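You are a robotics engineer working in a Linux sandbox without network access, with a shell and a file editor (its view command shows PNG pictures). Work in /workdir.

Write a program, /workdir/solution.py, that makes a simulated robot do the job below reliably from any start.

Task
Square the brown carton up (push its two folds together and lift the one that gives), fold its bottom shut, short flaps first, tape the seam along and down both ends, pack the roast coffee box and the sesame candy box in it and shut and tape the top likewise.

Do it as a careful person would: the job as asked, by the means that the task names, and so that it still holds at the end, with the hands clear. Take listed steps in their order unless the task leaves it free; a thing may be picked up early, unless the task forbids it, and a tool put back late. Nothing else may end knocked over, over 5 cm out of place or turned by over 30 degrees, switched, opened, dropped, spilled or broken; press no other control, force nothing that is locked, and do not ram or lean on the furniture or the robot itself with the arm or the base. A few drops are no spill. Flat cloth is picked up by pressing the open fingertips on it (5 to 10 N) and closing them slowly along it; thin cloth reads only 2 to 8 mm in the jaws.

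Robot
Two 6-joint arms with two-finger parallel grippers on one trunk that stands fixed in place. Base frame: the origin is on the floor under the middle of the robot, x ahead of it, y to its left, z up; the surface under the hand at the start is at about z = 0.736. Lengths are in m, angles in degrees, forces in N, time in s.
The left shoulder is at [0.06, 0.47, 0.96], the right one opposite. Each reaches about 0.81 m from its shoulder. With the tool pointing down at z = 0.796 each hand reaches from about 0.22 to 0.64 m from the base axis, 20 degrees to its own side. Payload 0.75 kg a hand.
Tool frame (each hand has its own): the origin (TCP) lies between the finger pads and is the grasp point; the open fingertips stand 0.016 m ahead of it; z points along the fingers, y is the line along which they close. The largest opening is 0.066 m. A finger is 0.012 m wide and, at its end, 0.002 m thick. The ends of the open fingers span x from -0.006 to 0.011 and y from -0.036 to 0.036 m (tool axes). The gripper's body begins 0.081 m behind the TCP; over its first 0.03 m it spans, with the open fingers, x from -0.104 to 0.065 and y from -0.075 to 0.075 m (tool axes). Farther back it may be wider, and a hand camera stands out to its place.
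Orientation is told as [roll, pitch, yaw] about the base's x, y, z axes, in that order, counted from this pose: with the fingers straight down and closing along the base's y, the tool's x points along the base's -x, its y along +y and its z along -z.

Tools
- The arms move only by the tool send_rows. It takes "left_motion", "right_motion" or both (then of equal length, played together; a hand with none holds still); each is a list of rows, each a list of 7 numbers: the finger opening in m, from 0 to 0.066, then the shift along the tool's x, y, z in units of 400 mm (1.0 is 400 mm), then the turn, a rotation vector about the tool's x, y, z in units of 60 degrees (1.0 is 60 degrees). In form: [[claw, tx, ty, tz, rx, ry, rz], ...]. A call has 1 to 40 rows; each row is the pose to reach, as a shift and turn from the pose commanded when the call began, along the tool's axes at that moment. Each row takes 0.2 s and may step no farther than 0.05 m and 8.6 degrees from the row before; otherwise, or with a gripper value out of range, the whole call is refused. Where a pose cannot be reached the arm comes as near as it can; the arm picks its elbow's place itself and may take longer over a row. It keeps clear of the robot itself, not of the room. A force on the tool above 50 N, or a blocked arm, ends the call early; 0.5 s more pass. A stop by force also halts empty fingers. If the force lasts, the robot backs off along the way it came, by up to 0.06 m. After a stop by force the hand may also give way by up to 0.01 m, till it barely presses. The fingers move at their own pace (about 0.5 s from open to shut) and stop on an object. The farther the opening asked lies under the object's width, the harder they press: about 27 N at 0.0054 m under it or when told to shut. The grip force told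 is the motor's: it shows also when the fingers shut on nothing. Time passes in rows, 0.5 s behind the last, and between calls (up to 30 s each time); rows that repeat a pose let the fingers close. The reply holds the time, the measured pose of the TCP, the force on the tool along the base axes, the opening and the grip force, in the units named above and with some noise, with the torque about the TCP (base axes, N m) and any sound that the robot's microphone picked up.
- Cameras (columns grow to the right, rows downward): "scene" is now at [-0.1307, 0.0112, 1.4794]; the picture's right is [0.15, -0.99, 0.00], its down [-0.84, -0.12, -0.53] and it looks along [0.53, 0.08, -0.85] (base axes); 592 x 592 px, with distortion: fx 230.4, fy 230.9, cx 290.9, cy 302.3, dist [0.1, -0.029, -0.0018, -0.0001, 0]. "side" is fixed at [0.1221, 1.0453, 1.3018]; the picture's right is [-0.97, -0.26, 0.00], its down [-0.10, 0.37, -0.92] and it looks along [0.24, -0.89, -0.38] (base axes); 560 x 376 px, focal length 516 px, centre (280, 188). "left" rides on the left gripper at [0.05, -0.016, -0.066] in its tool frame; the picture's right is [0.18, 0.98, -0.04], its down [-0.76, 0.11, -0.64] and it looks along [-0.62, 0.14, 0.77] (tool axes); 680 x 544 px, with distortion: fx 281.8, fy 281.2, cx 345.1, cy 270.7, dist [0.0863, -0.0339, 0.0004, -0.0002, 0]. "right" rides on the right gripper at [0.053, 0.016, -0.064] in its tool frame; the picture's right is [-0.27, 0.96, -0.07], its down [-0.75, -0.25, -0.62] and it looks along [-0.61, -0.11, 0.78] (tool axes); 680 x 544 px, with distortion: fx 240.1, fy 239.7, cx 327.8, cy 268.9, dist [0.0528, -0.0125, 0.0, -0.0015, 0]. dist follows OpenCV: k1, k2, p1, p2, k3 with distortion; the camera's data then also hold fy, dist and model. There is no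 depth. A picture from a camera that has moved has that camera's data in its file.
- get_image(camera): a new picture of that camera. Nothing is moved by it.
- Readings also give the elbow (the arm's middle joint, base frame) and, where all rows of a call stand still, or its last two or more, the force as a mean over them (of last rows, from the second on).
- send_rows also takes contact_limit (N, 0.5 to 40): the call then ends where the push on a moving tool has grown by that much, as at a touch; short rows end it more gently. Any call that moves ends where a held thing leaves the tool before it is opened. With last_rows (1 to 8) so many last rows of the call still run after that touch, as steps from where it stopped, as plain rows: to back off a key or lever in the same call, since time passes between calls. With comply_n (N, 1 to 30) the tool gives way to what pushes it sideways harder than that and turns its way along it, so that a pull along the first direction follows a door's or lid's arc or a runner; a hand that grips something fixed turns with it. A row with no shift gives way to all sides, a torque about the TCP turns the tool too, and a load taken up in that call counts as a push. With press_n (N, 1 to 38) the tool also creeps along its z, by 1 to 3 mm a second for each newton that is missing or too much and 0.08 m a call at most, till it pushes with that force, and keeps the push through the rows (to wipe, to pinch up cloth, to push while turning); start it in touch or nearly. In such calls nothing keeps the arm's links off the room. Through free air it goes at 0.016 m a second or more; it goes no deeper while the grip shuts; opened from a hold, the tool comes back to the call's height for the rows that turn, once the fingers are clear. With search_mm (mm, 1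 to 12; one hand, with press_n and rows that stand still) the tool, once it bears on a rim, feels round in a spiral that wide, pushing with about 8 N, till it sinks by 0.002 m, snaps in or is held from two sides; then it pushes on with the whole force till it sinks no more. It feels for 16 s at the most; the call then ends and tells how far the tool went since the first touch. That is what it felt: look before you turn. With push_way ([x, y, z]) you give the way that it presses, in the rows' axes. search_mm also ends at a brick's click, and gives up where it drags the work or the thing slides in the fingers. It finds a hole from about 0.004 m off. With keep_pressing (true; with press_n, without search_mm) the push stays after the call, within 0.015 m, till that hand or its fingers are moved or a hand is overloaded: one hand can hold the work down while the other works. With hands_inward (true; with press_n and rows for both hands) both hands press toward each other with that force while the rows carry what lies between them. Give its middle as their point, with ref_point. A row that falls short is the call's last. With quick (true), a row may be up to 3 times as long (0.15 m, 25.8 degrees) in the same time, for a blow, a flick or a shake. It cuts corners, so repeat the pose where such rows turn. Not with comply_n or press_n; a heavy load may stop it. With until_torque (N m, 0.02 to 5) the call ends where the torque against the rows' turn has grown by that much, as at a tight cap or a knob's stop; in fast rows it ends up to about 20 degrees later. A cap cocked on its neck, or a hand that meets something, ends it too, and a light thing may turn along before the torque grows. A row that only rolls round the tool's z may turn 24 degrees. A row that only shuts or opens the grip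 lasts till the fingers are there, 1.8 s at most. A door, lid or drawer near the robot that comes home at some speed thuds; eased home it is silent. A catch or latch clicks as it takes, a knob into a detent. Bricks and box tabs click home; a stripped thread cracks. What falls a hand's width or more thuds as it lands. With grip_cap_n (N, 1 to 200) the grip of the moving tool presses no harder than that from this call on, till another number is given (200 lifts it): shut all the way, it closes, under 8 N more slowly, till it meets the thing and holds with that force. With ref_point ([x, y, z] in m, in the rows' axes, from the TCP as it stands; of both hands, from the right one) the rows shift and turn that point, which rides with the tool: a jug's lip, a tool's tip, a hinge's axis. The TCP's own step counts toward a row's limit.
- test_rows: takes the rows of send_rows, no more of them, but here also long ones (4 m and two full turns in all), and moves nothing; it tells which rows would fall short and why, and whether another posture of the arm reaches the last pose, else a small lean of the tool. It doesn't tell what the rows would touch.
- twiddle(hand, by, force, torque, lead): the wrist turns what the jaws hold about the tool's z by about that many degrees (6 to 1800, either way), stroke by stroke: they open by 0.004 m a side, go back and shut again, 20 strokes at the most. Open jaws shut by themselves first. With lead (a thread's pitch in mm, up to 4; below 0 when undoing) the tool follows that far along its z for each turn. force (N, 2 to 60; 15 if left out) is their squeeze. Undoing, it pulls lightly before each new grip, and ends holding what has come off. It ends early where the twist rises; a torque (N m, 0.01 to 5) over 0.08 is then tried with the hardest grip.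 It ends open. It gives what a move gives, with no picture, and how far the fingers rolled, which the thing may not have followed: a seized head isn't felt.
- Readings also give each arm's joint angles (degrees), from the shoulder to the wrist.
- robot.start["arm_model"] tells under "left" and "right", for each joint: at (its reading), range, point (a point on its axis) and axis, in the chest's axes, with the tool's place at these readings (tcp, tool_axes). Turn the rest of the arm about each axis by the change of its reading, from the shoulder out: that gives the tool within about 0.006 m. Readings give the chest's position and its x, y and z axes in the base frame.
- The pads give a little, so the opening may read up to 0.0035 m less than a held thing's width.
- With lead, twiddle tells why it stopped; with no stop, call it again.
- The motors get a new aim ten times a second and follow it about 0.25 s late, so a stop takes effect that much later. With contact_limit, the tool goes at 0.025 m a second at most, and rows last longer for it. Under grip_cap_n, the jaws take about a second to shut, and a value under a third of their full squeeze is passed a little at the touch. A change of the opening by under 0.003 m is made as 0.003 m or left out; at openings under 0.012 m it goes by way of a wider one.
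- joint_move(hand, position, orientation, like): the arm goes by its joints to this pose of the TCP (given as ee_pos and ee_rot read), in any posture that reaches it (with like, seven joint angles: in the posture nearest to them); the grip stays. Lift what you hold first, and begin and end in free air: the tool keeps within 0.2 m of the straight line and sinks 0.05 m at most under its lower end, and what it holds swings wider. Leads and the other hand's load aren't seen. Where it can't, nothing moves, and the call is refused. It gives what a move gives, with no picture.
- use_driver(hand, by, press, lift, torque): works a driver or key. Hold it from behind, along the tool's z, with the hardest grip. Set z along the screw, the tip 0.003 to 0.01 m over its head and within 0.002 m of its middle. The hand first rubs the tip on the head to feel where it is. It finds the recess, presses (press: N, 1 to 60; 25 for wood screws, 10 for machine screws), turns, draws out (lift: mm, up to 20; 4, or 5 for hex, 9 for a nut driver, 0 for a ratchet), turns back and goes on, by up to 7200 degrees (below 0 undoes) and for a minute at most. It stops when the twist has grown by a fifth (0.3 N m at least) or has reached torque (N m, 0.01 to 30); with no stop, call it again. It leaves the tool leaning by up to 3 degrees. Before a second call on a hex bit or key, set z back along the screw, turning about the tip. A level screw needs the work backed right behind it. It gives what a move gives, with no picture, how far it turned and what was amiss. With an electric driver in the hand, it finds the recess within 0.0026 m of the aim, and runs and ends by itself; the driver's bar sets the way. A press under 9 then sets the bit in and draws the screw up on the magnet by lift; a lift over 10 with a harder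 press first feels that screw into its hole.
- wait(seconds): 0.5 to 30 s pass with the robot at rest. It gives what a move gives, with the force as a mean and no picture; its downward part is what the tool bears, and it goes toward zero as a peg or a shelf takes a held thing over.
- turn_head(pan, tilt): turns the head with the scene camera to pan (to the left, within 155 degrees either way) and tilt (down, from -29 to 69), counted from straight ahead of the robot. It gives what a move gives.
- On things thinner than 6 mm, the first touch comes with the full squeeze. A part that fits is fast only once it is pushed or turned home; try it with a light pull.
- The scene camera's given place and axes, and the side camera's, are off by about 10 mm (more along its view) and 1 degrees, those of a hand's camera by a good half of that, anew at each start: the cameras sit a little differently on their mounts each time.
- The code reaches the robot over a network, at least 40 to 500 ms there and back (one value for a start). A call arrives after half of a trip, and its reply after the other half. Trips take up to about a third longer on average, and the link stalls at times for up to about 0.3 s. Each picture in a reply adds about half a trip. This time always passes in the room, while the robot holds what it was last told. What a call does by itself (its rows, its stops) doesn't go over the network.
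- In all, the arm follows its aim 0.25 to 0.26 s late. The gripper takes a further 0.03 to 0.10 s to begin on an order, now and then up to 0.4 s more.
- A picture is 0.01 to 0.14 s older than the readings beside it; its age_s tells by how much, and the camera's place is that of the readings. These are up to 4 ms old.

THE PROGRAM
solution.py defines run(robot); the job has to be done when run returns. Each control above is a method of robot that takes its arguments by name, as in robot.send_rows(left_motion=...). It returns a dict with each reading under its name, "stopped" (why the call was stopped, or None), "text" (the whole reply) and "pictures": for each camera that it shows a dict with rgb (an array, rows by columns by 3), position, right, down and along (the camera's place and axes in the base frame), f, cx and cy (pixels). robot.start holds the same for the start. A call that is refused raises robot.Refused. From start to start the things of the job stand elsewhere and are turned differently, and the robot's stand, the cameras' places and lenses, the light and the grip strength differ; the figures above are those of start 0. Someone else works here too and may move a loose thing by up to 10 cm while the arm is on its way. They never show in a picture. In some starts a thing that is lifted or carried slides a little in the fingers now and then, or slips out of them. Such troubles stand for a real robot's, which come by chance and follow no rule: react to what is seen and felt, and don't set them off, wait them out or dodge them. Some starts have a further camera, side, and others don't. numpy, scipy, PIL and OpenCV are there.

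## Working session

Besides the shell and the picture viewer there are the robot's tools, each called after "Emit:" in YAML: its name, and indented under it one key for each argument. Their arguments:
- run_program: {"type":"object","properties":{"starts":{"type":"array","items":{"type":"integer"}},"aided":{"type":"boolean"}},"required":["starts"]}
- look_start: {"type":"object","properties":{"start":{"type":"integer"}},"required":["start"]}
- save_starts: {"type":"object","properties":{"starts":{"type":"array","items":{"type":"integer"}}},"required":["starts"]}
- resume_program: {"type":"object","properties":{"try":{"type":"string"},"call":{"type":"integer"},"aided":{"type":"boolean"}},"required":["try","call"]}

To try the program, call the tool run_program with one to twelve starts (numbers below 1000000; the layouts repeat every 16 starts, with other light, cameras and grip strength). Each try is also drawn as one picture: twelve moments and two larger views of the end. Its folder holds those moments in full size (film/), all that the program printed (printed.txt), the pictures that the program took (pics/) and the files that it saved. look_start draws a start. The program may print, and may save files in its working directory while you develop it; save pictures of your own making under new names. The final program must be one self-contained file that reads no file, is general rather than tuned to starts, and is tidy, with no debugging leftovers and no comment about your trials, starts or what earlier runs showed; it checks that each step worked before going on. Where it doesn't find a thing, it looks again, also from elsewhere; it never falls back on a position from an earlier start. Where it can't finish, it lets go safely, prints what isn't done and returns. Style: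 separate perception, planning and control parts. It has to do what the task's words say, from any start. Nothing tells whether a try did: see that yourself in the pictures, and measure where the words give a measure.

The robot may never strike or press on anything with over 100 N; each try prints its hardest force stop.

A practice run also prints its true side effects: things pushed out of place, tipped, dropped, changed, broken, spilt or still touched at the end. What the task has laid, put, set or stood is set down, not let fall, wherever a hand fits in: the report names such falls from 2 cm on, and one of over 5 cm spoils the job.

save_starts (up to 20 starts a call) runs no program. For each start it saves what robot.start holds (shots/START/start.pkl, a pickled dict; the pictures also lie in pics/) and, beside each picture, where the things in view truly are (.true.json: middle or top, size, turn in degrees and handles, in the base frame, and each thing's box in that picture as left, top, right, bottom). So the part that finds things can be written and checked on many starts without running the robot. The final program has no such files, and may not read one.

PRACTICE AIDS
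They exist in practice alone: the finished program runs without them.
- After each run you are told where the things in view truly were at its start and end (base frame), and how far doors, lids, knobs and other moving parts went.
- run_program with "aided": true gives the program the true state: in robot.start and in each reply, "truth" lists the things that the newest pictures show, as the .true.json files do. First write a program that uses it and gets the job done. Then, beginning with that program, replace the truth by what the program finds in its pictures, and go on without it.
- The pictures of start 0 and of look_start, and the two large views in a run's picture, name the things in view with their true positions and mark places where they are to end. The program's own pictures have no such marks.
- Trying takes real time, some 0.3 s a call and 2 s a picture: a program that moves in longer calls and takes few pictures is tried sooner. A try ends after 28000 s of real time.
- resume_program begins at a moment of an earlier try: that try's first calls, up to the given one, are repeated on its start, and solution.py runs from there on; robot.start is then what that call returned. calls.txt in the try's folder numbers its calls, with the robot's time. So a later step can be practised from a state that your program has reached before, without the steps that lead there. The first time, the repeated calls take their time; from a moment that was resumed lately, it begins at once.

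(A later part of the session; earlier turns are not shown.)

```bash
cd /workdir; cat src/g_control.py src/e_planning.py
```

```text
# ----------------------------------------------------------------------------
# Control: the soft joints are led ahead by what their load and friction take
# ----------------------------------------------------------------------------

@dataclass
class Move:
    arm: "Arm"
    poses: list
    grip: float
    push: np.ndarray


@dataclass
class Cargo:
    """What a hand carries, in its tool frame: its bulk, its upper side, its weight, and where it presses."""

    spheres: np.ndarray
    top: tuple = (0, 0, 0)
    weight: float = 0.0
    middle: tuple = (0, 0, 0)
    nose: tuple = (0, 0, 0)


class Arm:
    """What an arm reads, where it is meant to be, and what it has been told so as to get there."""

    GIVE = np.array([0.9, 0.3, 0.3, 1.1, 0.5, 4.0])
    SAG = np.array([0.75, 0.165, 0.2, 0.8, 0.35, 2.5])
    FRICTION = np.array([0.25, 0.06, 0.28, 0.15, 0.1, 0.37])
    LOAD_FRICTION = np.array([0.1, 0.107, 0.11, 0.15, 0.05, 0.0])
    NOTHING = Cargo(np.zeros((0, 4)))

    def __init__(self, name, start):
        self.name = name
        self.told = self.model = Kinematics(name, start)
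        self.cargo, self.way = self.NOTHING, np.zeros(6)
        self.read(start)
        self.grip = min(self.gap, OPEN)
        self.stay(start)

    def read(self, reply):
        self.q = np.delete(reply[self.name + "_joint angles"], 2)
        self.gap = reply[self.name + "_finger_gap"]

    def stay(self, reply):
        """Takes the measured pose for the commanded one, as the robot does after a stop."""
        self.aim_q = self.order_q = self.q
        self.sent = read_pose(reply[self.name + "_ee_pos"], reply[self.name + "_ee_rot"])
        self.push, self.bias = np.zeros(3), np.zeros(6)

    @property
    def pose(self):
        return self.model.tool(self.q)

    @property
    def aim(self):
        return self.model.tool(self.aim_q)

    @property
    def lag(self):
        return (self.aim - self.pose)[:3, 3]

    def spheres(self, q):
        links = self.model.links(q)
        carried = np.c_[apply(links[4], self.cargo.spheres[:, :3]), self.cargo.spheres[:, 3]]
        return np.r_[arm_spheres(links, self.grip), carried]

    def to(self, *poses, grip=None, push=None):
        """A move through these poses; the opening and the force to push with stay unless given."""
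        return Move(self, list(poses) or [self.aim], self.grip if grip is None else grip,
                    self.push if push is None else push * np.ones(3))

    def lead(self, q, push):
        """Sets the joint angles to order so that the arm comes to rest at q, pushing."""
        jacobian = self.told.jacobian(q)
        self.way = np.clip(self.way + (q - self.aim_q + self.SAG * ((push - self.push) @ jacobian[:3])) / 0.15, -1, 1)
        axes, weight = self.told.tool(q)[:3, :3], -self.cargo.weight * Z
        wrench = np.r_[weight - push, np.cross(axes @ self.cargo.middle, weight) - np.cross(axes @ self.cargo.nose, push)]
        load = self.told.weight_torques(q) + wrench @ jacobian
        self.aim_q, self.push = q, push
        self.order_q = q - self.SAG * load + (self.FRICTION + self.LOAD_FRICTION * abs(load)) * self.way + self.bias

    def force_of(self, bias):
        return np.linalg.lstsq(self.told.jacobian(self.q)[:3].T, bias / self.GIVE, rcond=None)[0]

    def insist(self, most):
        """Leads further by what the joints fell short, up to so many newtons."""
        bias = self.bias + 0.8 * (self.aim_q - self.q)
        self.bias = bias * min(1, most / (norm(self.force_of(bias)) + 1e-9))

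    def ease(self, keep_force=False):
        self.push = self.push + keep_force * self.force_of(self.bias)
        self.bias = np.zeros(6)


class Rig:
    """Both arms and the cameras."""

    MOST_ROWS = 40

    def __init__(self, robot):
        self.robot = robot
        self.left, self.right = self.arms = [Arm(name, robot.start) for name in HANDS]
        self.heard = ""

    def other(self, arm):
        return self.right if arm is self.left else self.left

    def call(self, name, **arguments):
        reply = getattr(self.robot, name)(**arguments)
        self.heard += " " + str(reply.get("heard") or "")
        if "left_ee_pos" in reply:
            for arm in self.arms:
                arm.read(reply)
        if reply.get("stopped"):
            for arm in self.arms:
                arm.stay(reply)
            raise Stopped(reply["stopped"])
        return reply

    def listen(self):
        """What has been heard since the last time of asking."""
        heard, self.heard = self.heard, ""
        return heard

    def picture(self, camera):
        return self.call("get_image", camera=camera)["pictures"][camera]

    def wait(self, seconds):
        self.call("wait", seconds=seconds)

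    def anchor(self, arm):
        """Gives the arm its present pose as an absolute aim, so that later rows count from a known one."""
        arm.bias = np.zeros(6)
        arm.lead(arm.q, np.zeros(3))
        arm.sent = arm.told.tool(arm.order_q)
        with suppress(self.robot.Refused):
            self.call("joint_move", hand=arm.name, position=arm.sent[:3, 3].tolist(),
                      orientation=told_angles(arm.sent).tolist(), like=np.insert(arm.order_q, 2, 0).tolist())

    def send(self, orders, **options):
        """Sends each arm its list of (pose, opening)."""
        motions = {}
        for arm, rows in orders.items():
            steps = [(inverse(arm.sent) @ tool, grip) for tool, grip in rows]
            motions[arm.name + "_motion"] = [
                np.r_[grip, step[:3, 3] / 0.4, rotation_between(np.eye(4), step) / 60].tolist() for step, grip in steps]
        before = {arm: arm.sent for arm in orders}
        try:
            for arm, rows in orders.items():
                arm.sent, arm.grip = rows[-1]
            reply = self.call("send_rows", **motions, **options)
        except self.robot.Refused as refusal:
            for arm in orders:
                arm.sent, arm.aim_q, arm.order_q = before[arm], arm.q, arm.q
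            raise Stopped(str(refusal)) from refusal
        if "out of reach" in reply["text"]:
            for arm in orders:
                self.anchor(arm)
            raise Stopped("a pose was out of reach")

    def play(self, tracks, **options):
        """Leads each arm through its list of (joint angles, opening, push), all of one length."""
        orders = {arm: [] for arm in tracks}
        for points in zip(*tracks.values()):
            starts = [arm.order_q for arm in tracks]
            for arm, (q, _, push) in zip(tracks, points):
                arm.lead(q, push)
            count = max(rows_between(arm.told, start, arm.order_q) for arm, start in zip(tracks, starts))
            for arm, start, (_, grip, _) in zip(tracks, starts, points):
                orders[arm] += [(arm.told.tool(q), grip) for q in np.linspace(start, arm.order_q, count + 1)[1:]]
        for first in range(0, max(map(len, orders.values())), self.MOST_ROWS):
            self.send({arm: rows[first:first + self.MOST_ROWS] for arm, rows in orders.items()}, **options)

    def move(self, *moves, speed=0.1, turn=25, hold=0, **options):
        """Takes the hands together along straight lines; hold adds rows at the end, for the fingers."""
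        legs = max(len(move.poses) for move in moves)
        ways = [padded([move.arm.aim] + move.poses, legs + 1) for move in moves]
        counts = [max(steps_between(way[leg], way[leg + 1], speed * ROW_TIME, turn * ROW_TIME) for way in ways)
                  for leg in range(legs)]
        ramp = max(1, *(int(norm(move.push - move.arm.push) / 3) for move in moves))
        tracks = {}
        for move, way in zip(moves, ways):
            arm = move.arm
            path = follow(arm.model, arm.aim_q, way, counts)
            if path is None:
                raise Failure(f"the {arm.name} hand cannot reach {way[-1][:3, 3].round(2)}")
            tracks[arm] = [(q, move.grip, arm.push + (move.push - arm.push) * min(1, row / ramp))
                           for row, q in enumerate(padded(path, max(len(path), ramp) + hold), 1)]
        self.play(tracks, **options)

    def steer(self, *moves, most=8, again=0, speed=0.05):
        """Like move, but makes up after each pose for what the hands were pushed aside."""
        legs = max(len(move.poses) for move in moves) + again
        for leg in range(legs):
            self.move(*(replace(move, poses=[padded(move.poses, legs)[leg]]) for move in moves), speed=speed)
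            for move in moves:
                move.arm.insist(most)

    def swing(self, arm, path, grip=None):
        """Takes one arm through a list of joint angles."""
        self.play({arm: [(q, arm.grip if grip is None else grip, np.zeros(3)) for q in path]})


class Sight:
    """Takes pictures and turns them into views, with the cameras where the calibration puts them."""

    def __init__(self, rig):
        self.rig, self.scene_camera = rig, None
        self.whites = {name: [] for name in ("scene", *HANDS)}

    def shot(self, arm=None):
        name = arm.name if arm else "scene"
        picture = self.rig.picture(name)
        camera, q = told_camera(picture), None
        if arm:
            q = arm.told.nearest(camera @ inverse(arm.told.mount), arm.q)
            q = arm.q if q is None else q
            camera = arm.model.camera(q)
        elif self.scene_camera is not None:
            camera = self.scene_camera
        whites = self.whites[name]
        view = View(picture, camera, np.median(whites, axis=0) if len(whites) > 2 else None)
        whites.append(view.white)
        view.hide(np.vstack([arm_spheres(each.model.links(each.q), each.gap) for each in self.rig.arms]))
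        return name, q, view

    def look(self, *arms):
        """Views from the head and from these hands."""
        self.rig.wait(0.5)
        return [self.shot(arm)[2] for arm in (None, *arms)]


# ----------------------------------------------------------------------------
# Planning: ways for the arms
# ----------------------------------------------------------------------------

OPEN, ROW_TIME = 0.066, 0.2
PARKED = np.array([-15.0, -15.0, 95.0, 0.0, 90.0, 0.0])


def padded(items, length):
    return items + items[-1:] * (length - len(items))


def steps_between(a, b, stride, turn):
    return max(1, int(np.ceil(max(norm((b - a)[:3, 3]) / stride, norm(rotation_between(a, b)) / turn) - 1e-6)))


def rows_between(model, start, end):
    """Into how many rows a straight line between joint angles has to be cut."""
    count = int(np.abs(end - start).max() / 14) + 1
    while True:
        tools = [model.tool(q) for q in np.linspace(start, end, count + 1)]
        if all(steps_between(a, b, 0.045, 8.2) == 1 for a, b in zip(tools, tools[1:])):
            return count
        count += 1 + count // 8


def follow(model, q, poses, counts=None):
    """The joint angles, from q on, along straight lines through the poses; None if they are out of reach."""
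    path = []
    for leg, (a, b) in enumerate(zip(poses, poses[1:])):
        count = counts[leg] if counts else steps_between(a, b, 0.03, 10)
        for step in range(1, count + 1):
            q = model.solve(blend(a, b, step / count), q)
            if q is None:
                return None
            path.append(q)
    return path


def best_path(model, poses, near):
    """The joint angles through the poses that keep best off the joints' ends; None if there are none."""
    paths = [follow(model, q, poses[:1] + poses) for q in model.postures(poses[0])]
    return max(filter(None, paths), default=None,
               key=lambda path: min(25, *map(model.margin, path)) - 0.03 * np.abs(path[0] - near).max())


def cuboid_distances(points, cuboids):
    """Each point's signed distance from the nearest of some cuboids."""
    vertices = np.array(cuboids)
    edges = vertices[:, [4, 2, 1]] - vertices[:, :1]
    beyond = np.abs(np.einsum("pcj,cij->pci", points[:, None] - vertices.mean(axis=1), unit(edges))) - norm(edges) / 2
    return (norm(beyond.clip(min=0)) + beyond.max(axis=2).clip(max=0)).min(axis=1)


def filling_spheres(cuboids, tool):
    """Spheres, in the tool's frame, that stand for cuboids."""
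    spheres = []
    for vertices in cuboids:
        edges = vertices[[4, 2, 1]] - vertices[0]
        counts = np.ceil(norm(edges) / 0.05).astype(int)
        shares = (np.array(list(np.ndindex(*counts))) + 0.5) / counts
        spheres += [np.r_[point, norm(norm(edges) / counts) / 2.4] for point in apply(inverse(tool), vertices[0] + shares @ edges)]
    return np.array(spheres)


class Room:
    """What stands still: the bench, foreign things on it, the robot's deck and whatever is beside the robot."""

    TALL, HALF_WIDTH = 0.28, 0.82
    DECK = cuboid((-0.3, -0.62, 0.7), (DECK_EDGE, 0.62, DECK_TOP))

    def __init__(self, bench, inside, clear):
        self.bench, self.inside, self.clear = bench, inside, clear

    def clearances(self, spheres, cuboids=(), others=None):
        """How far each sphere is from the room, from the cuboids and from other spheres."""
        points = spheres[:, :3]
        foreign = Plan.at(self.clear, points[:, :2].clip(Plan.GRID[:, 0, 0], Plan.GRID[:, -2, -2]))
        distances = [points[:, 2] - self.bench, self.HALF_WIDTH - np.abs(points[:, 1]),
                     np.hypot(foreign, (points[:, 2] - self.bench - self.TALL).clip(min=0)),
                     cuboid_distances(points, [self.DECK, *cuboids])]
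        if others is not None:
            distances.append((norm(points[:, None] - others[:, :3]) - others[:, 3]).min(axis=1))
        return np.min(distances, axis=0) - spheres[:, 3]


def find_route(spheres_at, clearances, allowed, start, goal, margin=0.035):
    """Joint angles to pass on the way to the goal; near either end the way may be as tight as the end is."""
    ends = [(spheres[:, :3], clearances(spheres)) for spheres in (spheres_at(start), spheres_at(goal))]

    def free(q):
        spheres = spheres_at(q)
        needed = np.min([gaps + 0.15 * norm(spheres[:, :3] - points) for points, gaps in ends], axis=0)
        return np.all(clearances(spheres) > np.minimum(needed - 0.004, margin)) and allowed(q)

    def passable(a, b):
        return all(map(free, np.linspace(b, a, int(np.abs((b - a) * (1, 1, 1, 0.4, 0.4, 0.3)).max() / 2.5) + 2)))

    if passable(start, goal):
        return [goal]
    random = np.random.default_rng(0)
    for scale in np.linspace(0.1, 1.6, 600):
        vias = [end + scale * (random.uniform(-1, 1, 6) * (20, 15, 20, 25, 25, 25) - (0, 18, 8, 0, 0, 0))
                + random.uniform(0, 0.3) * (other - end) for end, other in ((start, goal), (goal, start))]
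        vias = np.clip(vias, (-60, -60, 15, -172, -100, -172), (110, 65, 165, 172, 120, 172))
        if passable(start, vias[0]) and passable(goal, vias[1]) and passable(*vias):
            return [*vias, goal]
    return None


def facing(model, eye, target, up):
    """The tool pose that puts the hand's camera at eye, with the target in the clear above the fingers."""
    return frame(eye, target - eye, x=up) @ inverse(frame(model.mount[:3, 3], (-0.3, 0, 1), x=X))


def viewpoints(model, target, distances, is_free, count):
    """Joint angles, chosen at random, from which the hand's camera sees the target."""
    random, found = np.random.default_rng(0), []
    homeward = atan2(*(model.shoulder - target)[1::-1])
    for _ in range(60 * count):
        eye = apply(shift(*target) @ turn_z(random.uniform(0, 360)) @ turn_y(random.uniform(5, 58)), Z * random.uniform(*distances))
        up = turn_z(homeward + random.uniform(-110, 110))[:3, 0] - 0.3 * Z
        found += [q for q in model.postures(facing(model, eye, target, up))
                  if model.margin(q) > 8 and q[2] > 25 and abs(q[3]) < 115 and abs(q[4]) > 8 and is_free(q)]
        if len(found) >= count:
            break
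    return found


def telling_views(model, candidates, target, count):
    """The views that tell most about where the fingertips are when they work at the bench's middle."""
    def slopes(quantity):
        errors = np.diag(Calibration.ARM) / 100
        return np.array([quantity(model.corrected(np.eye(4), e[:6], e[6:])) - quantity(model) for e in errors]) * 100

    def image(camera):
        local = apply(inverse(camera), target + cuboid((-0.12, -0.12, 0), (0.12, 0.12, 0))[::2])
        return (local[:, :2] / local[:, 2:]).ravel() / 0.003

    side = np.sign(model.shoulder[1])
    working = [model.nearest(frame((0.37, 0, 0.85), z, x=-X), PARKED) for z in ((0, -side, -2), (1, -side, -2), (0, -side, 0))]
    tips = slopes(lambda m: np.concatenate([m.tool(q)[:3, 3] for q in working]))
    gains = [(lambda s: s @ s.T)(slopes(lambda m: image(m.camera(q)))) for q in candidates]
    known, chosen = np.eye(len(Calibration.ARM)), []
    for _ in range(min(count, len(candidates))):
        best = min(set(range(len(gains))) - set(chosen), key=lambda i: np.trace(tips.T @ np.linalg.solve(known + gains[i], tips)))
        known, chosen = known + gains[best], chosen + [best]
    tour = [PARKED]
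    while chosen:
        chosen.sort(key=lambda i: np.abs(candidates[i] - tour[-1]).sum())
        tour.append(candidates[chosen.pop(0)])
    return tour[1:]
```

```bash
cd /workdir; cat src/a_geometry.py src/b_shapes.py
```

```text
from contextlib import suppress
from copy import copy
from dataclasses import dataclass, replace
from itertools import product

import cv2
import numpy as np
from scipy.ndimage import gaussian_filter1d, map_coordinates
from scipy.optimize import least_squares
from scipy.spatial.transform import Rotation

# ----------------------------------------------------------------------------
# Geometry: poses are 4x4 matrices, lengths in metres, angles in degrees
# ----------------------------------------------------------------------------

X, Y, Z = np.eye(3)
HANDS = ("left", "right")
TOOL_DOWN = np.diag([-1.0, 1.0, -1.0])


def sin(angle):
    return np.sin(np.radians(angle))


def cos(angle):
    return np.cos(np.radians(angle))


def atan2(y, x):
    return np.degrees(np.arctan2(y, x))


def acos(value):
    return np.degrees(np.arccos(np.clip(value, -1.0, 1.0)))


def wrap(angle, period=360.0):
    return (angle + period / 2) % period - period / 2


def norm(vector):
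    return np.linalg.norm(vector, axis=-1)


def unit(vector):
    vector = np.asarray(vector, float)
    return vector / np.maximum(norm(vector)[..., None], 1e-12)


def pose(position=(0, 0, 0), axes=np.eye(3)):
    matrix = np.eye(4)
    matrix[:3, :3] = axes
    matrix[:3, 3] = position
    return matrix


def shift(x=0.0, y=0.0, z=0.0):
    return pose((x, y, z))


def turn_x(angle):
    c, s = cos(angle), sin(angle)
    return np.array([[1, 0, 0, 0], [0, c, -s, 0], [0, s, c, 0], [0, 0, 0, 1.0]])


def turn_y(angle):
    c, s = cos(angle), sin(angle)
    return np.array([[c, 0, s, 0], [0, 1, 0, 0], [-s, 0, c, 0], [0, 0, 0, 1.0]])


def turn_z(angle):
    c, s = cos(angle), sin(angle)
    return np.array([[c, -s, 0, 0], [s, c, 0, 0], [0, 0, 1, 0], [0, 0, 0, 1.0]])


def twist(values):
    """The pose of a shift (first three values) and a rotation vector (last three)."""
    return pose(values[:3], cv2.Rodrigues(np.radians(np.asarray(values[3:6], float)))[0])


def inverse(matrix):
    axes = matrix[:3, :3].T
    return pose(-axes @ matrix[:3, 3], axes)


def apply(matrix, points):
    return np.asarray(points, float) @ matrix[:3, :3].T + matrix[:3, 3]


def frame(position, z, x=None, y=None):
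    """The pose with this z axis whose x (or y) axis is nearest to the given one."""
    z = unit(z)
    if x is None:
        x = unit(np.cross(y, z))
    y = unit(np.cross(z, x))
    return pose(position, np.c_[np.cross(y, z), y, z])


def rotation_between(a, b):
    """The rotation vector, in world axes, that turns pose a into pose b."""
    return Rotation.from_matrix(b[:3, :3] @ a[:3, :3].T).as_rotvec(degrees=True)


def blend(a, b, share):
    axes = twist(np.r_[0, 0, 0, rotation_between(a, b) * share])[:3, :3] @ a[:3, :3]
    return pose(a[:3, 3] + share * (b[:3, 3] - a[:3, 3]), axes)


def heading(matrix):
    return atan2(matrix[1, 0], matrix[0, 0])


def read_pose(position, angles):
    return pose(position, Rotation.from_euler("xyz", angles, degrees=True).as_matrix() @ TOOL_DOWN)


def told_angles(matrix):
    return Rotation.from_matrix(matrix[:3, :3] @ TOOL_DOWN).as_euler("xyz", degrees=True)


def told_camera(picture):
    u, _, v = np.linalg.svd(np.c_[picture["right"], picture["down"], picture["along"]])
    return pose(picture["position"], u @ v)


class Failure(Exception):
    """A step of the job could not be done."""


class Stopped(Failure):
    """The robot ended a move early."""


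# ----------------------------------------------------------------------------
# Arm model
# ----------------------------------------------------------------------------

class Kinematics:
    """Six-joint arm with a spherical wrist and a camera, with the link lengths that the robot tells."""

    FLANGE = pose(axes=[[0, 0, 1], [0, 1, 0], [-1, 0, 0]])

    def __init__(self, hand, start):
        model = start["arm_model"][hand]
        points = np.array(model["point"])
        self.sign = np.sign(model["axis"][0][2])
        self.shoulder = points[1] + np.round(start["chest position"], 3)
        self.limits = np.delete(np.array(model["range"]), 2, axis=0)
        upper = points[3] - points[1]
        self.upper = norm(upper)
        self.crank = atan2(upper @ np.cross(model["axis"][1], Z), upper[2]) - model["at"][1]
        self.fore = norm(points[5] - points[3])
        self.hand = norm(model["tcp"] - points[5])
        self.mount = inverse(read_pose(start[hand + "_ee_pos"], start[hand + "_ee_rot"])) @ told_camera(start["pictures"][hand])
        self.trunk, self.offsets = np.eye(4), np.zeros(6)

    def corrected(self, trunk, offsets, mount_error):
        other = copy(self)
        other.trunk, other.offsets, other.mount = trunk, offsets, self.mount @ twist(mount_error)
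        return other

    def links(self, q):
        """Frames at the shoulder, the elbow, the wrist (before and after its bend) and the tool."""
        q = q + self.offsets
        shoulder = self.trunk @ pose(self.shoulder) @ turn_z(self.sign * q[0]) @ turn_y(q[1] + self.crank - 90)
        elbow = shoulder @ shift(self.upper) @ turn_y(q[2] - self.crank)
        wrist = elbow @ shift(self.fore) @ turn_x(self.sign * q[3])
        bent = wrist @ turn_y(q[4])
        return shoulder, elbow, wrist, bent, bent @ shift(self.hand) @ turn_x(self.sign * q[5]) @ self.FLANGE

    def tool(self, q):
        return self.links(q)[4]

    def camera(self, q):
        return self.tool(q) @ self.mount

    def margin(self, q):
        """How far the joints are from the ends of their ranges."""
        return min((q - self.limits[:, 0]).min(), (self.limits[:, 1] - q).min())

    def postures(self, tool):
        """Both sets of joint angles for a tool pose, whatever their ranges; none if it is too far."""
        tool = inverse(self.trunk) @ tool
        wrist = tool[:3, 3] - tool[:3, 2] * self.hand - self.shoulder
        span = norm(wrist)
        if span > self.upper + self.fore - 0.002:
            return []
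        waist = atan2(wrist[1], wrist[0])
        lift = acos((self.upper ** 2 + span ** 2 - self.fore ** 2) / (2 * self.upper * span))
        knee = acos((self.upper ** 2 + self.fore ** 2 - span ** 2) / (2 * self.upper * self.fore))
        shoulder = 90 - atan2(wrist[2], norm(wrist[:2])) - lift - self.crank
        elbow = 180 - knee + self.crank
        m = (turn_z(waist) @ turn_y(shoulder + elbow - 90)).T @ tool @ self.FLANGE.T
        roll, bend, spin = atan2(m[1, 0], -m[2, 0]), acos(m[0, 0]), atan2(m[0, 1], m[0, 2])
        return [wrap(np.array([self.sign * waist, shoulder, elbow, self.sign * (roll + flip),
                               bend * cos(flip), self.sign * (spin + flip)]) - self.offsets) for flip in (0, 180)]

    def nearest(self, tool, near):
        return min(self.postures(tool), key=lambda q: np.abs(wrap(q - near)).sum(), default=None)

    def solve(self, tool, near):
        """The joint angles for a tool pose that follow on from given ones, or None."""
        q = self.nearest(tool, near)
        return q if q is not None and self.margin(q) > 1 and np.abs(q - near).max() < 180 else None

    def joint_axes(self, links):
        shoulder, elbow, wrist, bent, _ = links
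        axes = np.array([self.sign * Z, shoulder[:3, 1], shoulder[:3, 1],
                         self.sign * elbow[:3, 0], wrist[:3, 1], self.sign * bent[:3, 0]])
        return axes, np.array([link[:3, 3] for link in (shoulder, shoulder, elbow, wrist, wrist, wrist)])

    def jacobian(self, q):
        links = self.links(q)
        axes, origins = self.joint_axes(links)
        return np.c_[np.cross(axes, links[4][:3, 3] - origins), axes].T

    def weight_torques(self, q):
        links = self.links(q)
        axes, origins = self.joint_axes(links)
        torques = np.zeros(6)
        for joints, mass, middle in ((2, 0.79, apply(links[0], (0.227, 0, 0))),
                                     (3, 0.73, apply(links[1], (0.187, 0, 0))),
                                     (5, 0.72, apply(links[4], (-0.008, 0, -0.1)))):
            lever = np.cross(middle - origins[:joints], -9.81 * mass * Z)
            torques[:joints] += (lever * axes[:joints]).sum(axis=1)
        return torques


# ----------------------------------------------------------------------------
# Shapes: a thing is a list of convex solids, each given by its vertices
# ----------------------------------------------------------------------------

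LENGTH, WIDTH, CARD = 0.22, 0.15, 0.004
LONG_HINGE, SHORT_HINGE, FLAP = 0.0505, 0.0465, 0.077
HALF_TUBE = LONG_HINGE + FLAP
HALF_SHUT = LONG_HINGE + CARD / 2
END = LENGTH / 2 + CARD
SIDE = WIDTH / 2 + CARD

BOX_SIZES = {"sesame candy box": (0.111, 0.050, 0.040), "roast coffee box": (0.121, 0.052, 0.060)}

ROLLER, ROLLER_RADIUS = np.array([0.1405, -0.0515, 0.0315]), 0.0122
ROLL, ROLL_RADIUS = np.array([0.0355, 0.009, 0.0315]), 0.054
TAPE_WIDTH = 0.048
GUN_HOLD, GUN_MIDDLE, GUN_WEIGHT = np.array([-0.044, -0.017, 0.022]), np.array([0.005, 0, 0.027]), 4.1

DECK_EDGE, DECK_TOP = 0.18, 0.833
BENCH_HEIGHT = 0.74


def cuboid(low, high):
    return np.array([(x, y, z) for x in (low[0], high[0]) for y in (low[1], high[1]) for z in (low[2], high[2])])


def cylinder(middle, radius, height, sides=24):
    angles = np.arange(sides) * 360 / sides
    ring = np.c_[radius * cos(angles), radius * sin(angles), np.zeros(sides)] + middle
    return np.r_[ring - Z * height / 2, ring + Z * height / 2]


def placed(values):
    """The pose of (x, y, z, heading)."""
    return shift(*values[:3]) @ turn_z(values[3])


def nudged(matrix, change):
    """A pose shifted, and turned about its own origin, along the room's axes."""
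    return pose(matrix[:3, 3] + change[:3], twist(change)[:3, :3] @ matrix[:3, :3])


@dataclass
class Carton:
    """The opened carton round its middle. Flap angles go near, far, right, left and count inward."""

    middle: np.ndarray
    corner: float = 90.0
    upper: tuple = (0, 0, 0, 0)
    lower: float = 0.0

    @classmethod
    def lying(cls, base, corner):
        """On a long wall; base is on the bench under that wall's centre."""
        return cls(base @ shift(WIDTH / 2 * cos(corner), 0, CARD + WIDTH / 2 * sin(corner)) @ turn_x(90), corner)

    @property
    def rim(self):
        return self.middle @ shift(z=LONG_HINGE)

    def end_wall(self, end):
        return self.middle @ shift(end * LENGTH / 2) @ turn_z(self.corner - 90) @ shift(end * CARD / 2)

    def shape(self):
        across = WIDTH / 2 * np.array([cos(self.corner), sin(self.corner), 0])
        walls = ((-LENGTH / 2 * X, self.corner - 90, WIDTH / 2, SHORT_HINGE), (LENGTH / 2 * X, self.corner + 90, WIDTH / 2, SHORT_HINGE),
                 (-across, 90, LENGTH / 2, LONG_HINGE), (across, -90, LENGTH / 2, LONG_HINGE))
        solids = []
        for (centre, inward, half, hinge), upper in zip(walls, self.upper):
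            wall = self.middle @ shift(*centre) @ turn_z(inward) @ shift(-CARD / 2)
            solids.append(apply(wall, cuboid((-CARD / 2, -half, -hinge), (CARD / 2, half, hinge))))
            for way, angle in ((1, upper), (-1, self.lower)):
                flap = cuboid((-CARD / 2, 0.002 - half, 0), (CARD / 2, half - 0.002, way * FLAP))
                solids.append(apply(wall @ shift(z=way * hinge) @ turn_y(way * angle), flap))
        return solids

    def changed(self, change):
        """Shifted (three values), turned (three), sheared (one) and with its upper flaps bent (four)."""
        return Carton(nudged(self.middle, change), self.corner + change[6], tuple(self.upper + change[7:]), self.lower)

    def resting(self, height):
        return replace(self, middle=shift(z=height - np.vstack(self.shape())[:, 2].min()) @ self.middle)


@dataclass
class Box:
    name: str
    base: np.ndarray
    size: np.ndarray

    def shape(self):
        return [apply(self.base, cuboid(self.size * (-0.5, -0.5, 0), self.size * (0.5, 0.5, 1)))]

    def changed(self, change):
        """Shifted (three values), turned (three), scaled (one) and stretched (three)."""
        return Box(self.name, nudged(self.base, change), self.size * (1 + change[6]) + change[7:])


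def flat_top(along):
    """Height of the flat carton's upper face."""
    return 2 * CARD + np.minimum(along + LENGTH / 2, WIDTH) * sin(2)


def flat_shape(base):
    """The upper face of the flat carton, and the long flaps that show from under its short ones."""
    left, crease, right = -LENGTH / 2 - 0.0006, WIDTH - LENGTH / 2, WIDTH + LENGTH / 2 + 0.0006
    plates = ((left, crease, LONG_HINGE), (crease, right, LONG_HINGE),
              (left + 0.0036, crease, SHORT_HINGE + FLAP), (crease, right - 0.0036, HALF_TUBE - 0.0003))
    upper = [[(x, y, flat_top(x)) for x in (a, b) for y in (-half, half)] for a, b, half in plates]
    lower = [(x, y, CARD) for x in (left + 0.004, crease) for y in (0.001 - HALF_TUBE, HALF_TUBE - 0.001)]
    return [apply(base, plate) for plate in upper + [lower]]


def flat_bulk(base):
    return [apply(base, cuboid((-LENGTH / 2, -HALF_TUBE, 0), (LENGTH / 2 + WIDTH, HALF_TUBE, 0.014)))]


def gun_shape(base):
    """The coloured parts of the tape gun, which lies on its side: handle, roll, roller and the tape between them."""
    handle = np.vstack([cuboid((-0.154, -0.0277, 0.012) + bevel, (-0.023, -0.0063, 0.0466) - bevel)
                        for bevel in 0.0035 * (1 - np.eye(3))])
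    roll, roller = cylinder(ROLL, ROLL_RADIUS, TAPE_WIDTH), cylinder(ROLLER, ROLLER_RADIUS, TAPE_WIDTH, 12)
    return [apply(base, part) for part in (handle, roll, roller, np.r_[roller[[7, 19]], roll[[1, 25]]])]


def gun_bulk(base):
    return [apply(base, cuboid((-0.155, -0.03, 0), (-0.015, -0.005, 0.046))),
            apply(base, cuboid((-0.017, -0.05, 0), (0.095, 0.066, 0.058))),
            apply(base, cuboid((0.07, -0.066, 0), (0.155, 0.02, 0.058)))]


def arm_spheres(links, gap):
    """Spheres (x, y, z, radius) that enclose an arm; the hand's come first."""
    shoulder, elbow, wrist, _, tool = links
    hand = [(0.002, side * (gap / 2 + out), z, radius) for side in (-1, 1)
            for out, z, radius in ((0.001, 0.010, 0.007), (0.005, -0.005, 0.013), (0.011, -0.025, 0.022), (0.016, -0.05, 0.029))]
    hand += [(0, y, -0.085, 0.03) for y in (-0.055, -0.02, 0.02, 0.055)]
    hand += [(0.055, 0, -0.078, 0.03), (-0.084, 0, -0.113, 0.038), (-0.01, 0, -0.125, 0.038), (0, 0, -0.165, 0.04)]
    hand = np.array(hand)
    spheres = [np.c_[apply(tool, hand[:, :3]), hand[:, 3]]]
    for start, end in ((wrist, elbow), (elbow, shoulder)):
        spheres.append(np.c_[np.linspace(start[:3, 3], end[:3, 3], 7, endpoint=False), np.full(7, 0.048)])
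    return np.vstack(spheres)
```

```bash
cd /workdir; cat src/c_vision.py src/d_calibration.py
```

```text
# ----------------------------------------------------------------------------
# Perception: pictures, and fitting shapes to the warm-coloured things in them
# ----------------------------------------------------------------------------

def sample(image, pixels, outside=0.0):
    return map_coordinates(image, [pixels[..., 1], pixels[..., 0]], order=1, cval=outside, output=np.float32)


class View:
    """An undistorted picture, with its colours balanced so that the bench is (1, 1, 1)."""

    def __init__(self, picture, camera, white=None):
        self.camera = camera
        self.focal = np.array([picture["f"], picture.get("fy", picture["f"])])
        self.centre = np.array([picture["cx"], picture["cy"]])
        lens = np.eye(3)
        lens[:2] = np.c_[np.diag(self.focal), self.centre]
        raw = cv2.undistort(np.asarray(picture["rgb"], np.float32), lens, np.array(picture.get("dist", np.zeros(5)), float))
        self.white = self.bench_colour(raw, white)
        self.rgb = raw / self.white.astype(np.float32)
        self.tint = self.rgb[..., 0] - self.rgb[..., 2]
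        red, green, blue = cv2.split(cv2.GaussianBlur(self.rgb, (0, 0), 0.8) + 0.02)
        self.warmth = np.log(red / blue)
        self.hue = (red - green) / np.maximum(red - blue, 0.02)
        self.warm = (red - blue > 0.19) & (self.warmth > 0.22)
        self.hidden = ((red < 0.38) & ~self.warm).astype(np.uint8)

    def bench_colour(self, raw, white):
        """The bench is the least warm of the large bright areas; a known cast helps to pick it out."""
        x, y = np.mgrid[0.3:0.7:0.01, -0.55:0.4:0.01]
        pixels = self.project(np.c_[x.ravel(), y.ravel(), np.full(x.size, BENCH_HEIGHT)])
        colours = np.stack([sample(raw[..., c], pixels) for c in range(3)], axis=1)
        colours = colours[colours.min(axis=1) > 30]
        if white is not None:
            colours = colours[np.ptp(np.log(colours / white), axis=1) < 0.12]
        if len(colours) < 20:
            return np.full(3, 170.0) if white is None else white
        colours = colours[colours.sum(axis=1) > 0.65 * np.percentile(colours.sum(axis=1), 85)]
        warmth = colours[:, 0] / colours[:, 2]
        return np.median(colours[warmth <= 1.12 * np.percentile(warmth, 15)], axis=0)

    def project(self, points, camera=None):
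        local = apply(inverse(self.camera if camera is None else camera), points)
        return local[..., :2] / np.maximum(local[..., 2:], 0.01) * self.focal + self.centre

    def hull(self, solid):
        return cv2.convexHull(np.round(self.project(solid).clip(-3000, 3000) * 8).astype(np.int32))

    def silhouette(self, solids, grow=0):
        mask = np.zeros(self.tint.shape, np.uint8)
        for solid in solids:
            if apply(inverse(self.camera), solid)[:, 2].min() > 0.01:
                cv2.fillConvexPoly(mask, self.hull(solid), 1, shift=3)
        return cv2.dilate(mask, np.ones((2 * grow + 1,) * 2, np.uint8)) if grow else mask

    def hide(self, spheres):
        """Marks where the robot's arms and its deck may stand in front of things."""
        behind_deck = self.camera[0, 3] < DECK_EDGE
        mask = self.silhouette([cuboid((0.1, -0.6, DECK_TOP), (DECK_EDGE + 0.012, 0.6, DECK_TOP))] * int(behind_deck))
        local = apply(inverse(self.camera), spheres[:, :3])
        for centre, point, radius in zip(self.project(spheres[:, :3]), local, spheres[:, 3]):
            if point[2] > 0.15:
                cv2.circle(mask, (int(centre[0]), int(centre[1])), int(radius * self.focal[0] / point[2] + 1), 1, -1)
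        self.hidden |= mask & ~self.warm

    def without(self, solids):
        """This view with other things taken for mere obstacles to it."""
        other, mask = copy(self), self.silhouette(solids, 1)
        other.hidden, other.warm = self.hidden | mask, self.warm & (mask == 0)
        return other

    def votes(self, wanted=None):
        """+1 where a thing may be, -1 where it cannot, 0 where the view is blocked."""
        wanted = self.warm if wanted is None else wanted
        return np.where(wanted, 1.0, self.hidden - 1.0).astype(np.float32)

    def cover(self, votes, solids):
        """The votes that a shape collects, and its area."""
        mask = self.silhouette(solids)
        x, y, w, h = cv2.boundingRect(mask)
        mask = mask[y:y + h, x:x + w]
        return float((votes[y:y + h, x:x + w] * mask).sum()), max(int(mask.sum()), 1)

    def outline(self, solids):
        """Points on the silhouette, as (vertex, vertex, share between them), and their outward normals."""
        first, second, share, normals, count = [], [], [], [], 0
        corners = [self.project(solid) for solid in solids]
        spacing = np.clip(np.ptp(np.vstack(corners), axis=0).max() / 45, 2, 8)
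        for pixels in corners:
            ring = cv2.convexHull(pixels.astype(np.float32), returnPoints=False)[:, 0]
            for i, j in zip(ring, np.roll(ring, -1)):
                edge = pixels[j] - pixels[i]
                n = int(min(norm(edge), 1500) / spacing + 0.4)
                first += [count + i] * n
                second += [count + j] * n
                share += [(k + 0.5) / n for k in range(n)]
                normals += [unit((edge[1], -edge[0]))] * n
            count += len(pixels)
        marks, normals = np.c_[first, second, share], np.reshape(normals, (-1, 2))
        outside = self.project(marked_points(solids, marks)) + 2.5 * normals
        free = sample(self.silhouette(solids), outside, outside=1.0) < 0.1
        return marks[free], normals[free]

    def edges(self, solids, reach):
        """Looks across the silhouette for the step from warm to grey; also tells how much of it is in view."""
        marks, normals = self.outline(solids)
        pixels = self.project(marked_points(solids, marks))
        steps = np.arange(-reach - 2, reach + 2.1, 0.5)
        line = pixels[:, None] + steps[:, None] * normals[:, None]
        sideways = (normals[:, ::-1] * (1, -1))[:, None]
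        profile = sum(sample(self.tint, line + side * sideways) for side in (-1, 0, 1)) / 3
        fall = -gaussian_filter1d(profile, 1.6, axis=1, order=1, mode="nearest")
        best = np.argmax(fall * (np.abs(steps) <= reach) * np.exp(-0.7 * (steps / reach) ** 2), axis=1)
        rows = np.arange(len(best))
        before, peak, after = (fall[rows, np.clip(best + k, 0, len(steps) - 1)] for k in (-1, 0, 1))
        offset = steps[best] + 0.25 * ((after - before) / np.maximum(2 * peak - before - after, 1e-6)).clip(-2, 2)
        found = pixels + offset[:, None] * normals
        in_view = sample(self.hidden, pixels + 2.5 * normals, outside=1.0) < 0.3
        good = (peak > 0.014) & (np.abs(offset) < reach)
        for out in (2.0, 3.5):
            good &= sample(self.hidden, found + out * normals, outside=1.0) < 0.3
        return Edges(marks[good], normals[good], found[good], int((in_view | good).sum()))


def marked_points(solids, marks):
    vertices = np.vstack(solids)
    share = marks[:, 2:]
    return vertices[marks[:, 0].astype(int)] * (1 - share) + vertices[marks[:, 1].astype(int)] * share


@dataclass
class Edges:
    marks: np.ndarray
    normals: np.ndarray
    pixels: np.ndarray
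    in_view: int

    def misfit(self, view, solids, camera=None):
        return ((view.project(marked_points(solids, self.marks), camera) - self.pixels) * self.normals).sum(axis=1)


@dataclass
class Fit:
    values: np.ndarray
    support: float
    points: int

    @property
    def good(self):
        return self.support > 0.5 and self.points >= 12


def soften(misfit, scale):
    """Residuals whose squares grow only slowly for outliers."""
    return np.sign(misfit) * np.sqrt(np.log1p((misfit / scale) ** 2))


def settle(view, shape, guess, steps, votes=None):
    """Coarse search for the values with which a shape covers most of the wanted colour."""
    votes = view.votes() if votes is None else votes
    values, steps = np.array(guess, float), np.array(steps, float)
    best = view.cover(votes, shape(values))[0]
    random = np.random.default_rng(0)
    for scale in (1, 0.5, 0.25, 0.12):
        moves = np.r_[np.diag(steps)[steps > 0], 0.7 * steps * random.normal(size=(4, len(steps)))] * scale
        for _ in range(4):
            before = best
            for move in np.r_[moves, -moves]:
                score = view.cover(votes, shape(values + move))[0]
                if score > best:
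                    best, values = score, values + move
            if best == before:
                break
    return values


def fit(views, shape, guess, spread, reach=6.0):
    """Fits a shape's silhouette to the edges in the first view, then in all; values with no spread stay fixed."""
    guess, spread = np.array(guess, float), np.array(spread, float)
    basis = np.diag(spread)[spread > 0]
    state = np.zeros(len(basis))
    rounds = [[reach], [0.7 * reach], [3.0], [2.0]]
    if len(views) > 1:
        rounds += [[2.0] + [span] * (len(views) - 1) for span in (12.0, 7.0, 4.0, 3.0)]
    for spans in rounds:
        edges = [view.edges(shape(guess + state @ basis), span) for view, span in zip(views, spans)]

        def misfits(state):
            solids = shape(guess + state @ basis)
            return np.concatenate([edge.misfit(view, solids) / span for view, edge, span in zip(views, edges, spans)])

        state = least_squares(lambda s: np.r_[soften(misfits(s), 1 / 3), s], state, max_nfev=12).x
    near = int((np.abs(misfits(state)) < 0.65).sum())
    return Fit(guess + state @ basis, near / max(sum(edge.in_view for edge in edges), 1), near)


class Plan:
    """A view of the bench from straight above."""

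    CELL = 0.005
    GRID = np.mgrid[0.1:0.9:CELL, -0.85:0.7:CELL]

    def __init__(self, view, height):
        self.pixels = view.project(np.dstack([*self.GRID, np.full(self.GRID[0].shape, height)]))

    def of(self, image):
        return sample(image.astype(np.float32), self.pixels)

    @classmethod
    def at(cls, image, points):
        cells = (np.asarray(points)[..., :2] - cls.GRID[:, 0, 0]) / cls.CELL
        return sample(image, np.atleast_2d(cells[..., ::-1]))

    def match(self, layers, headings):
        """The (x, y, heading) at which templates, given as functions of local x and y, score best."""
        dx, dy = np.mgrid[-50:51, -50:51] * self.CELL
        images = [(self.of(image), template) for image, template in layers]
        best = (-np.inf, None)
        for angle in headings:
            x, y = dx * cos(angle) + dy * sin(angle), dy * cos(angle) - dx * sin(angle)
            score = sum(cv2.filter2D(image, -1, template(x, y).astype(np.float32), borderType=cv2.BORDER_CONSTANT)
                        for image, template in images)
            score[self.GRID[0] > 0.74] = -np.inf
            cell = np.unravel_index(np.argmax(score), score.shape)
            if score[cell] > best[0]:
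                best = (score[cell], (self.GRID[0][cell], self.GRID[1][cell], angle))
        return best[1]


def framed_rectangle(length, width, rim):
    """A template that wants its inside filled and its rim empty."""
    def template(x, y):
        out = np.maximum(np.abs(x) - length / 2, np.abs(y) - width / 2)
        return np.where(out < 0, 1.0, np.where(out < rim, -0.5, 0.0))
    return template


def card_pixels(view):
    return view.warm & (view.warmth < 1.15) & (view.hue > 0.3) & (view.hue < 0.7)


def slot_darkness(view, base):
    """How clearly the slots between short and long flaps show where this reading puts them."""
    x, y = np.meshgrid(WIDTH - LENGTH / 2 + np.arange(-0.016, 0.0161, 0.001), np.r_[-0.115:-0.06:0.004, 0.06:0.115:0.004])
    pixels = view.project(apply(base, np.dstack([x, y, flat_top(x)])))
    red = sample(view.rgb[..., 0], pixels)
    rows = (sample(view.warm.astype(np.uint8), pixels)[:, [0, -1]] > 0.5).all(axis=1)
    return (np.median(red, axis=1) - red.min(axis=1))[rows].mean() if rows.sum() > 5 else 0.0


def find_flat_carton(views, bench, height_spread=0.0):
    """The base of the flat carton, or None; the first view has to show the whole bench."""
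    scene, template = views[0], framed_rectangle(LENGTH + WIDTH, 2 * HALF_TUBE, 0.03)
    x, y, angle = Plan(scene, bench + 0.01).match([(scene.votes(card_pixels(scene)), template)], range(-180, 0, 4))
    readings = [fit(views, lambda values: flat_shape(placed(values)), (x - WIDTH / 2 * cos(a), y - WIDTH / 2 * sin(a), bench, a),
                    (0.02, 0.02, height_spread, 5)) for a in (angle, angle + 180)]
    best = max(readings, key=lambda reading: slot_darkness(scene, placed(reading.values)))
    return placed(best.values) if best.good else None


def find_carton(views, guess, spread, bench=None):
    """The opened carton near a guess, or None; with the bench's height given, it rests on it."""
    def carton(change):
        return guess.changed(change) if bench is None else guess.changed(change).resting(bench)

    def shape(change):
        return carton(change).shape()

    spread = np.array(spread, float)
    start = np.zeros(len(spread))
    results = [fit(views, shape, start, spread)]
    if results[0].support < 0.75:
        results.append(fit(views, shape, settle(views[0], shape, start, spread), spread))
    best = max(results, key=lambda result: result.support)
    return carton(best.values) if best.good else None


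def find_gun(views, bench):
    """The base of the tape gun lying on the bench, or None."""
    scene = views[0]
    vivid = scene.warm & (scene.warmth > 1.1)
    red, orange = vivid & (scene.hue > 0.68), vivid & (scene.hue < 0.62)

    def radius(x, y):
        return np.hypot(x - ROLL[0], y - ROLL[1])

    def handle(x, y):
        return (np.abs(x + 0.088) < 0.065) & (np.abs(y + 0.0175) < 0.012)

    def shape(values):
        return gun_shape(placed(values))

    layers = [(scene.votes(red), lambda x, y: (radius(x, y) < 0.033) | handle(x, y)),
              (scene.votes(orange), lambda x, y: np.abs(radius(x, y) - 0.048) < 0.007)]
    x, y, angle = Plan(scene, bench + 0.05).match(layers, range(-180, 180, 8))
    result = fit(views, shape, settle(scene, shape, (x, y, bench, angle), (0.01, 0.01, 0, 5)), (0.02, 0.02, 0, 5), 4)
    return placed(result.values) if result.good else None


def find_held_gun(views, guess):
    """The base of the gun in the hand, where it may have slid and swung between the fingers, or None."""
    def base(change):
        return guess @ shift(*GUN_HOLD) @ twist(change) @ shift(*-GUN_HOLD)

    def shape(change):
        return gun_shape(base(change))

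    start = settle(views[0], shape, np.zeros(6), (0.004, 0, 0, 0, 5, 0))
    result = fit(views, shape, start, (0.006, 0.002, 0.004, 1, 6, 1.5), 4)
    return base(result.values) if result.good else None


def taped_share(view, points):
    """The share of these points, as far as they show the carton, at which it bears tape."""
    pixels = view.project(points)
    warmth = sample(view.warmth, pixels)[sample(view.warm.astype(np.uint8), pixels) > 0.9]
    return (warmth > 1.0).mean() if len(warmth) else 0.0


def box_colour(view, name):
    """How strongly each pixel shows the box's own colour: yellow for the candy, red for the coffee."""
    excess = view.tint * (2 * view.hue - 1)
    return np.clip((-excess if "candy" in name else excess) / 0.2, 0, 1) * (view.warm & (view.warmth > 0.5))


def find_box(views, bench, name):
    """A box lying on the bench on one of its long faces, or None."""
    scene, size = views[0], np.array(BOX_SIZES[name])
    template = framed_rectangle(size[0] + 0.02, size[1] + 0.03, 0.04)
    x, y, angle = Plan(scene, bench + size[2] / 2).match([(box_colour(scene, name) - 0.1, template)], range(0, 180, 15))
    results = []
    for order, odds in (([0, 1, 2], 1.0), ([0, 2, 1], 0.8)):
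        guess = Box(name, placed((x, y, bench, angle)), size[order])

        def shape(change):
            return guess.changed(change).shape()

        start = settle(scene, shape, np.zeros(10), (0.01, 0.01, 0, 0, 0, 15, 0, 0, 0, 0))
        result = fit(views, shape, start, (0.02, 0.02, 0, 0, 0, 10, 0.05, 0.001, 0.0005, 0.0005), 4)
        results.append((result.support * odds, guess.changed(result.values) if result.good else None))
    return max(results, key=lambda result: result[0])[1]


def disc(radius):
    cells = 2 * int(radius / Plan.CELL) + 1
    return cv2.getStructuringElement(cv2.MORPH_ELLIPSE, (cells, cells))


def distance_from(mask):
    return cv2.distanceTransform((~mask).astype(np.uint8), cv2.DIST_L2, 5) * Plan.CELL


def survey_bench(view, bench, things):
    """Two plans: how far each place is inside the bench's edge, and how far from things foreign to the job."""
    plan = Plan(view, bench)
    shade = np.log(cv2.GaussianBlur(view.rgb, (0, 0), 1.2) + 0.02)
    contrast = cv2.morphologyEx(shade, cv2.MORPH_GRADIENT, np.ones((3, 3), np.uint8)).max(axis=2)
    plain = (np.ptp(shade, axis=2) < 0.14) & (shade[..., 1] > -0.55) & (contrast < 0.06) & (view.hidden == 0)
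    bare = plan.of(plain) > 0.5
    known = cv2.dilate(plan.of(view.silhouette(things)), disc(0.025)) > 0.5
    areas = cv2.connectedComponents(cv2.morphologyEx((bare | known).astype(np.uint8), cv2.MORPH_OPEN, disc(0.03)))[1]
    free = areas == np.argmax(np.bincount(areas[known & (areas > 0)], minlength=1))
    top = np.zeros(free.shape, np.uint8)
    cv2.fillConvexPoly(top, cv2.convexHull(cv2.findNonZero((free & ~known).astype(np.uint8))), 1)
    foreign = top & ~free & (plan.of(view.hidden) < 0.5)
    return distance_from(top == 0), distance_from(cv2.morphologyEx(foreign, cv2.MORPH_OPEN, disc(0.02)) > 0)


class Calibration:
    """Errors of the joint readings and the camera mounts, found from views of the flat carton."""

    ARM = np.r_[1.2, 0.5, 0.5, 2.5, 2.5, 2.5, [0.005] * 3, [0.6] * 3]
    SPREAD = np.r_[0.03, 0.03, 0.02, 5, 0.5, 0.5, 0.01, 0.01, 0.016, [1.2] * 3, ARM, ARM]

    def __init__(self, told, scene, base):
        self.told, self.told_scene, self.guess = told, scene, np.r_[base[:3, 3], heading(base)]
        self.adopt(np.zeros(len(self.SPREAD)))

    def adopt(self, state):
        self.state, values = state, state * self.SPREAD
        self.base = self.guess + values[:4]
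        trunk = shift(z=BENCH_HEIGHT) @ turn_x(values[4]) @ turn_y(values[5]) @ shift(z=-BENCH_HEIGHT)
        self.scene = self.told_scene @ twist(values[6:12])
        self.arms = {hand: self.told[hand].corrected(trunk, part[:6], part[6:])
                     for hand, part in zip(HANDS, values[12:].reshape(2, 12))}

    def camera(self, name, q):
        return self.scene if name == "scene" else self.arms[name].camera(q)

    def first_edges(self, view):
        """The carton's edges in a view whose place is known only roughly."""
        lever = norm(view.camera[:3, 3] - self.base[:3])
        pivot = view.camera @ shift(z=lever)

        def shape(error):
            return flat_shape(pivot @ twist(error) @ inverse(pivot) @ placed(self.base))

        error = settle(view, shape, np.zeros(6), (0.02, 0.02, 0.008, 0, 0, 3), view.votes(card_pixels(view)))
        result = fit([view], shape, error, (0.02, 0.02, 0.02, 4, 4, 4), reach=14)
        return view.edges(shape(result.values), 2.0) if result.good else None

    def solve(self, shots):
        """Fits all errors to the shots (camera name, joint angles, view); tells how well each agrees."""
        def misfits(state):
            self.adopt(state)
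            solids = flat_shape(placed(self.base))
            return [edge.misfit(view, solids, self.camera(name, q)) for (name, q, view), edge in zip(shots, edges) if edge]

        edges = [self.first_edges(view) for _, _, view in shots]
        for scale, reach in ((30.0, None), (3.0, 4.0), (1.0, 2.0), (0.7, 2.0)):
            self.adopt(least_squares(lambda state: np.r_[soften(np.concatenate(misfits(state)), scale) * scale / 2, state],
                                     self.state, max_nfev=8).x)
            if reach:
                for name, q, view in shots:
                    view.camera = self.camera(name, q)
                edges = [view.edges(flat_shape(placed(self.base)), reach) for _, _, view in shots]
        return np.array([(np.abs(misfit) < 1.3).sum() / max(edge.in_view, 1) for misfit, edge in zip(misfits(self.state), edges)])
```

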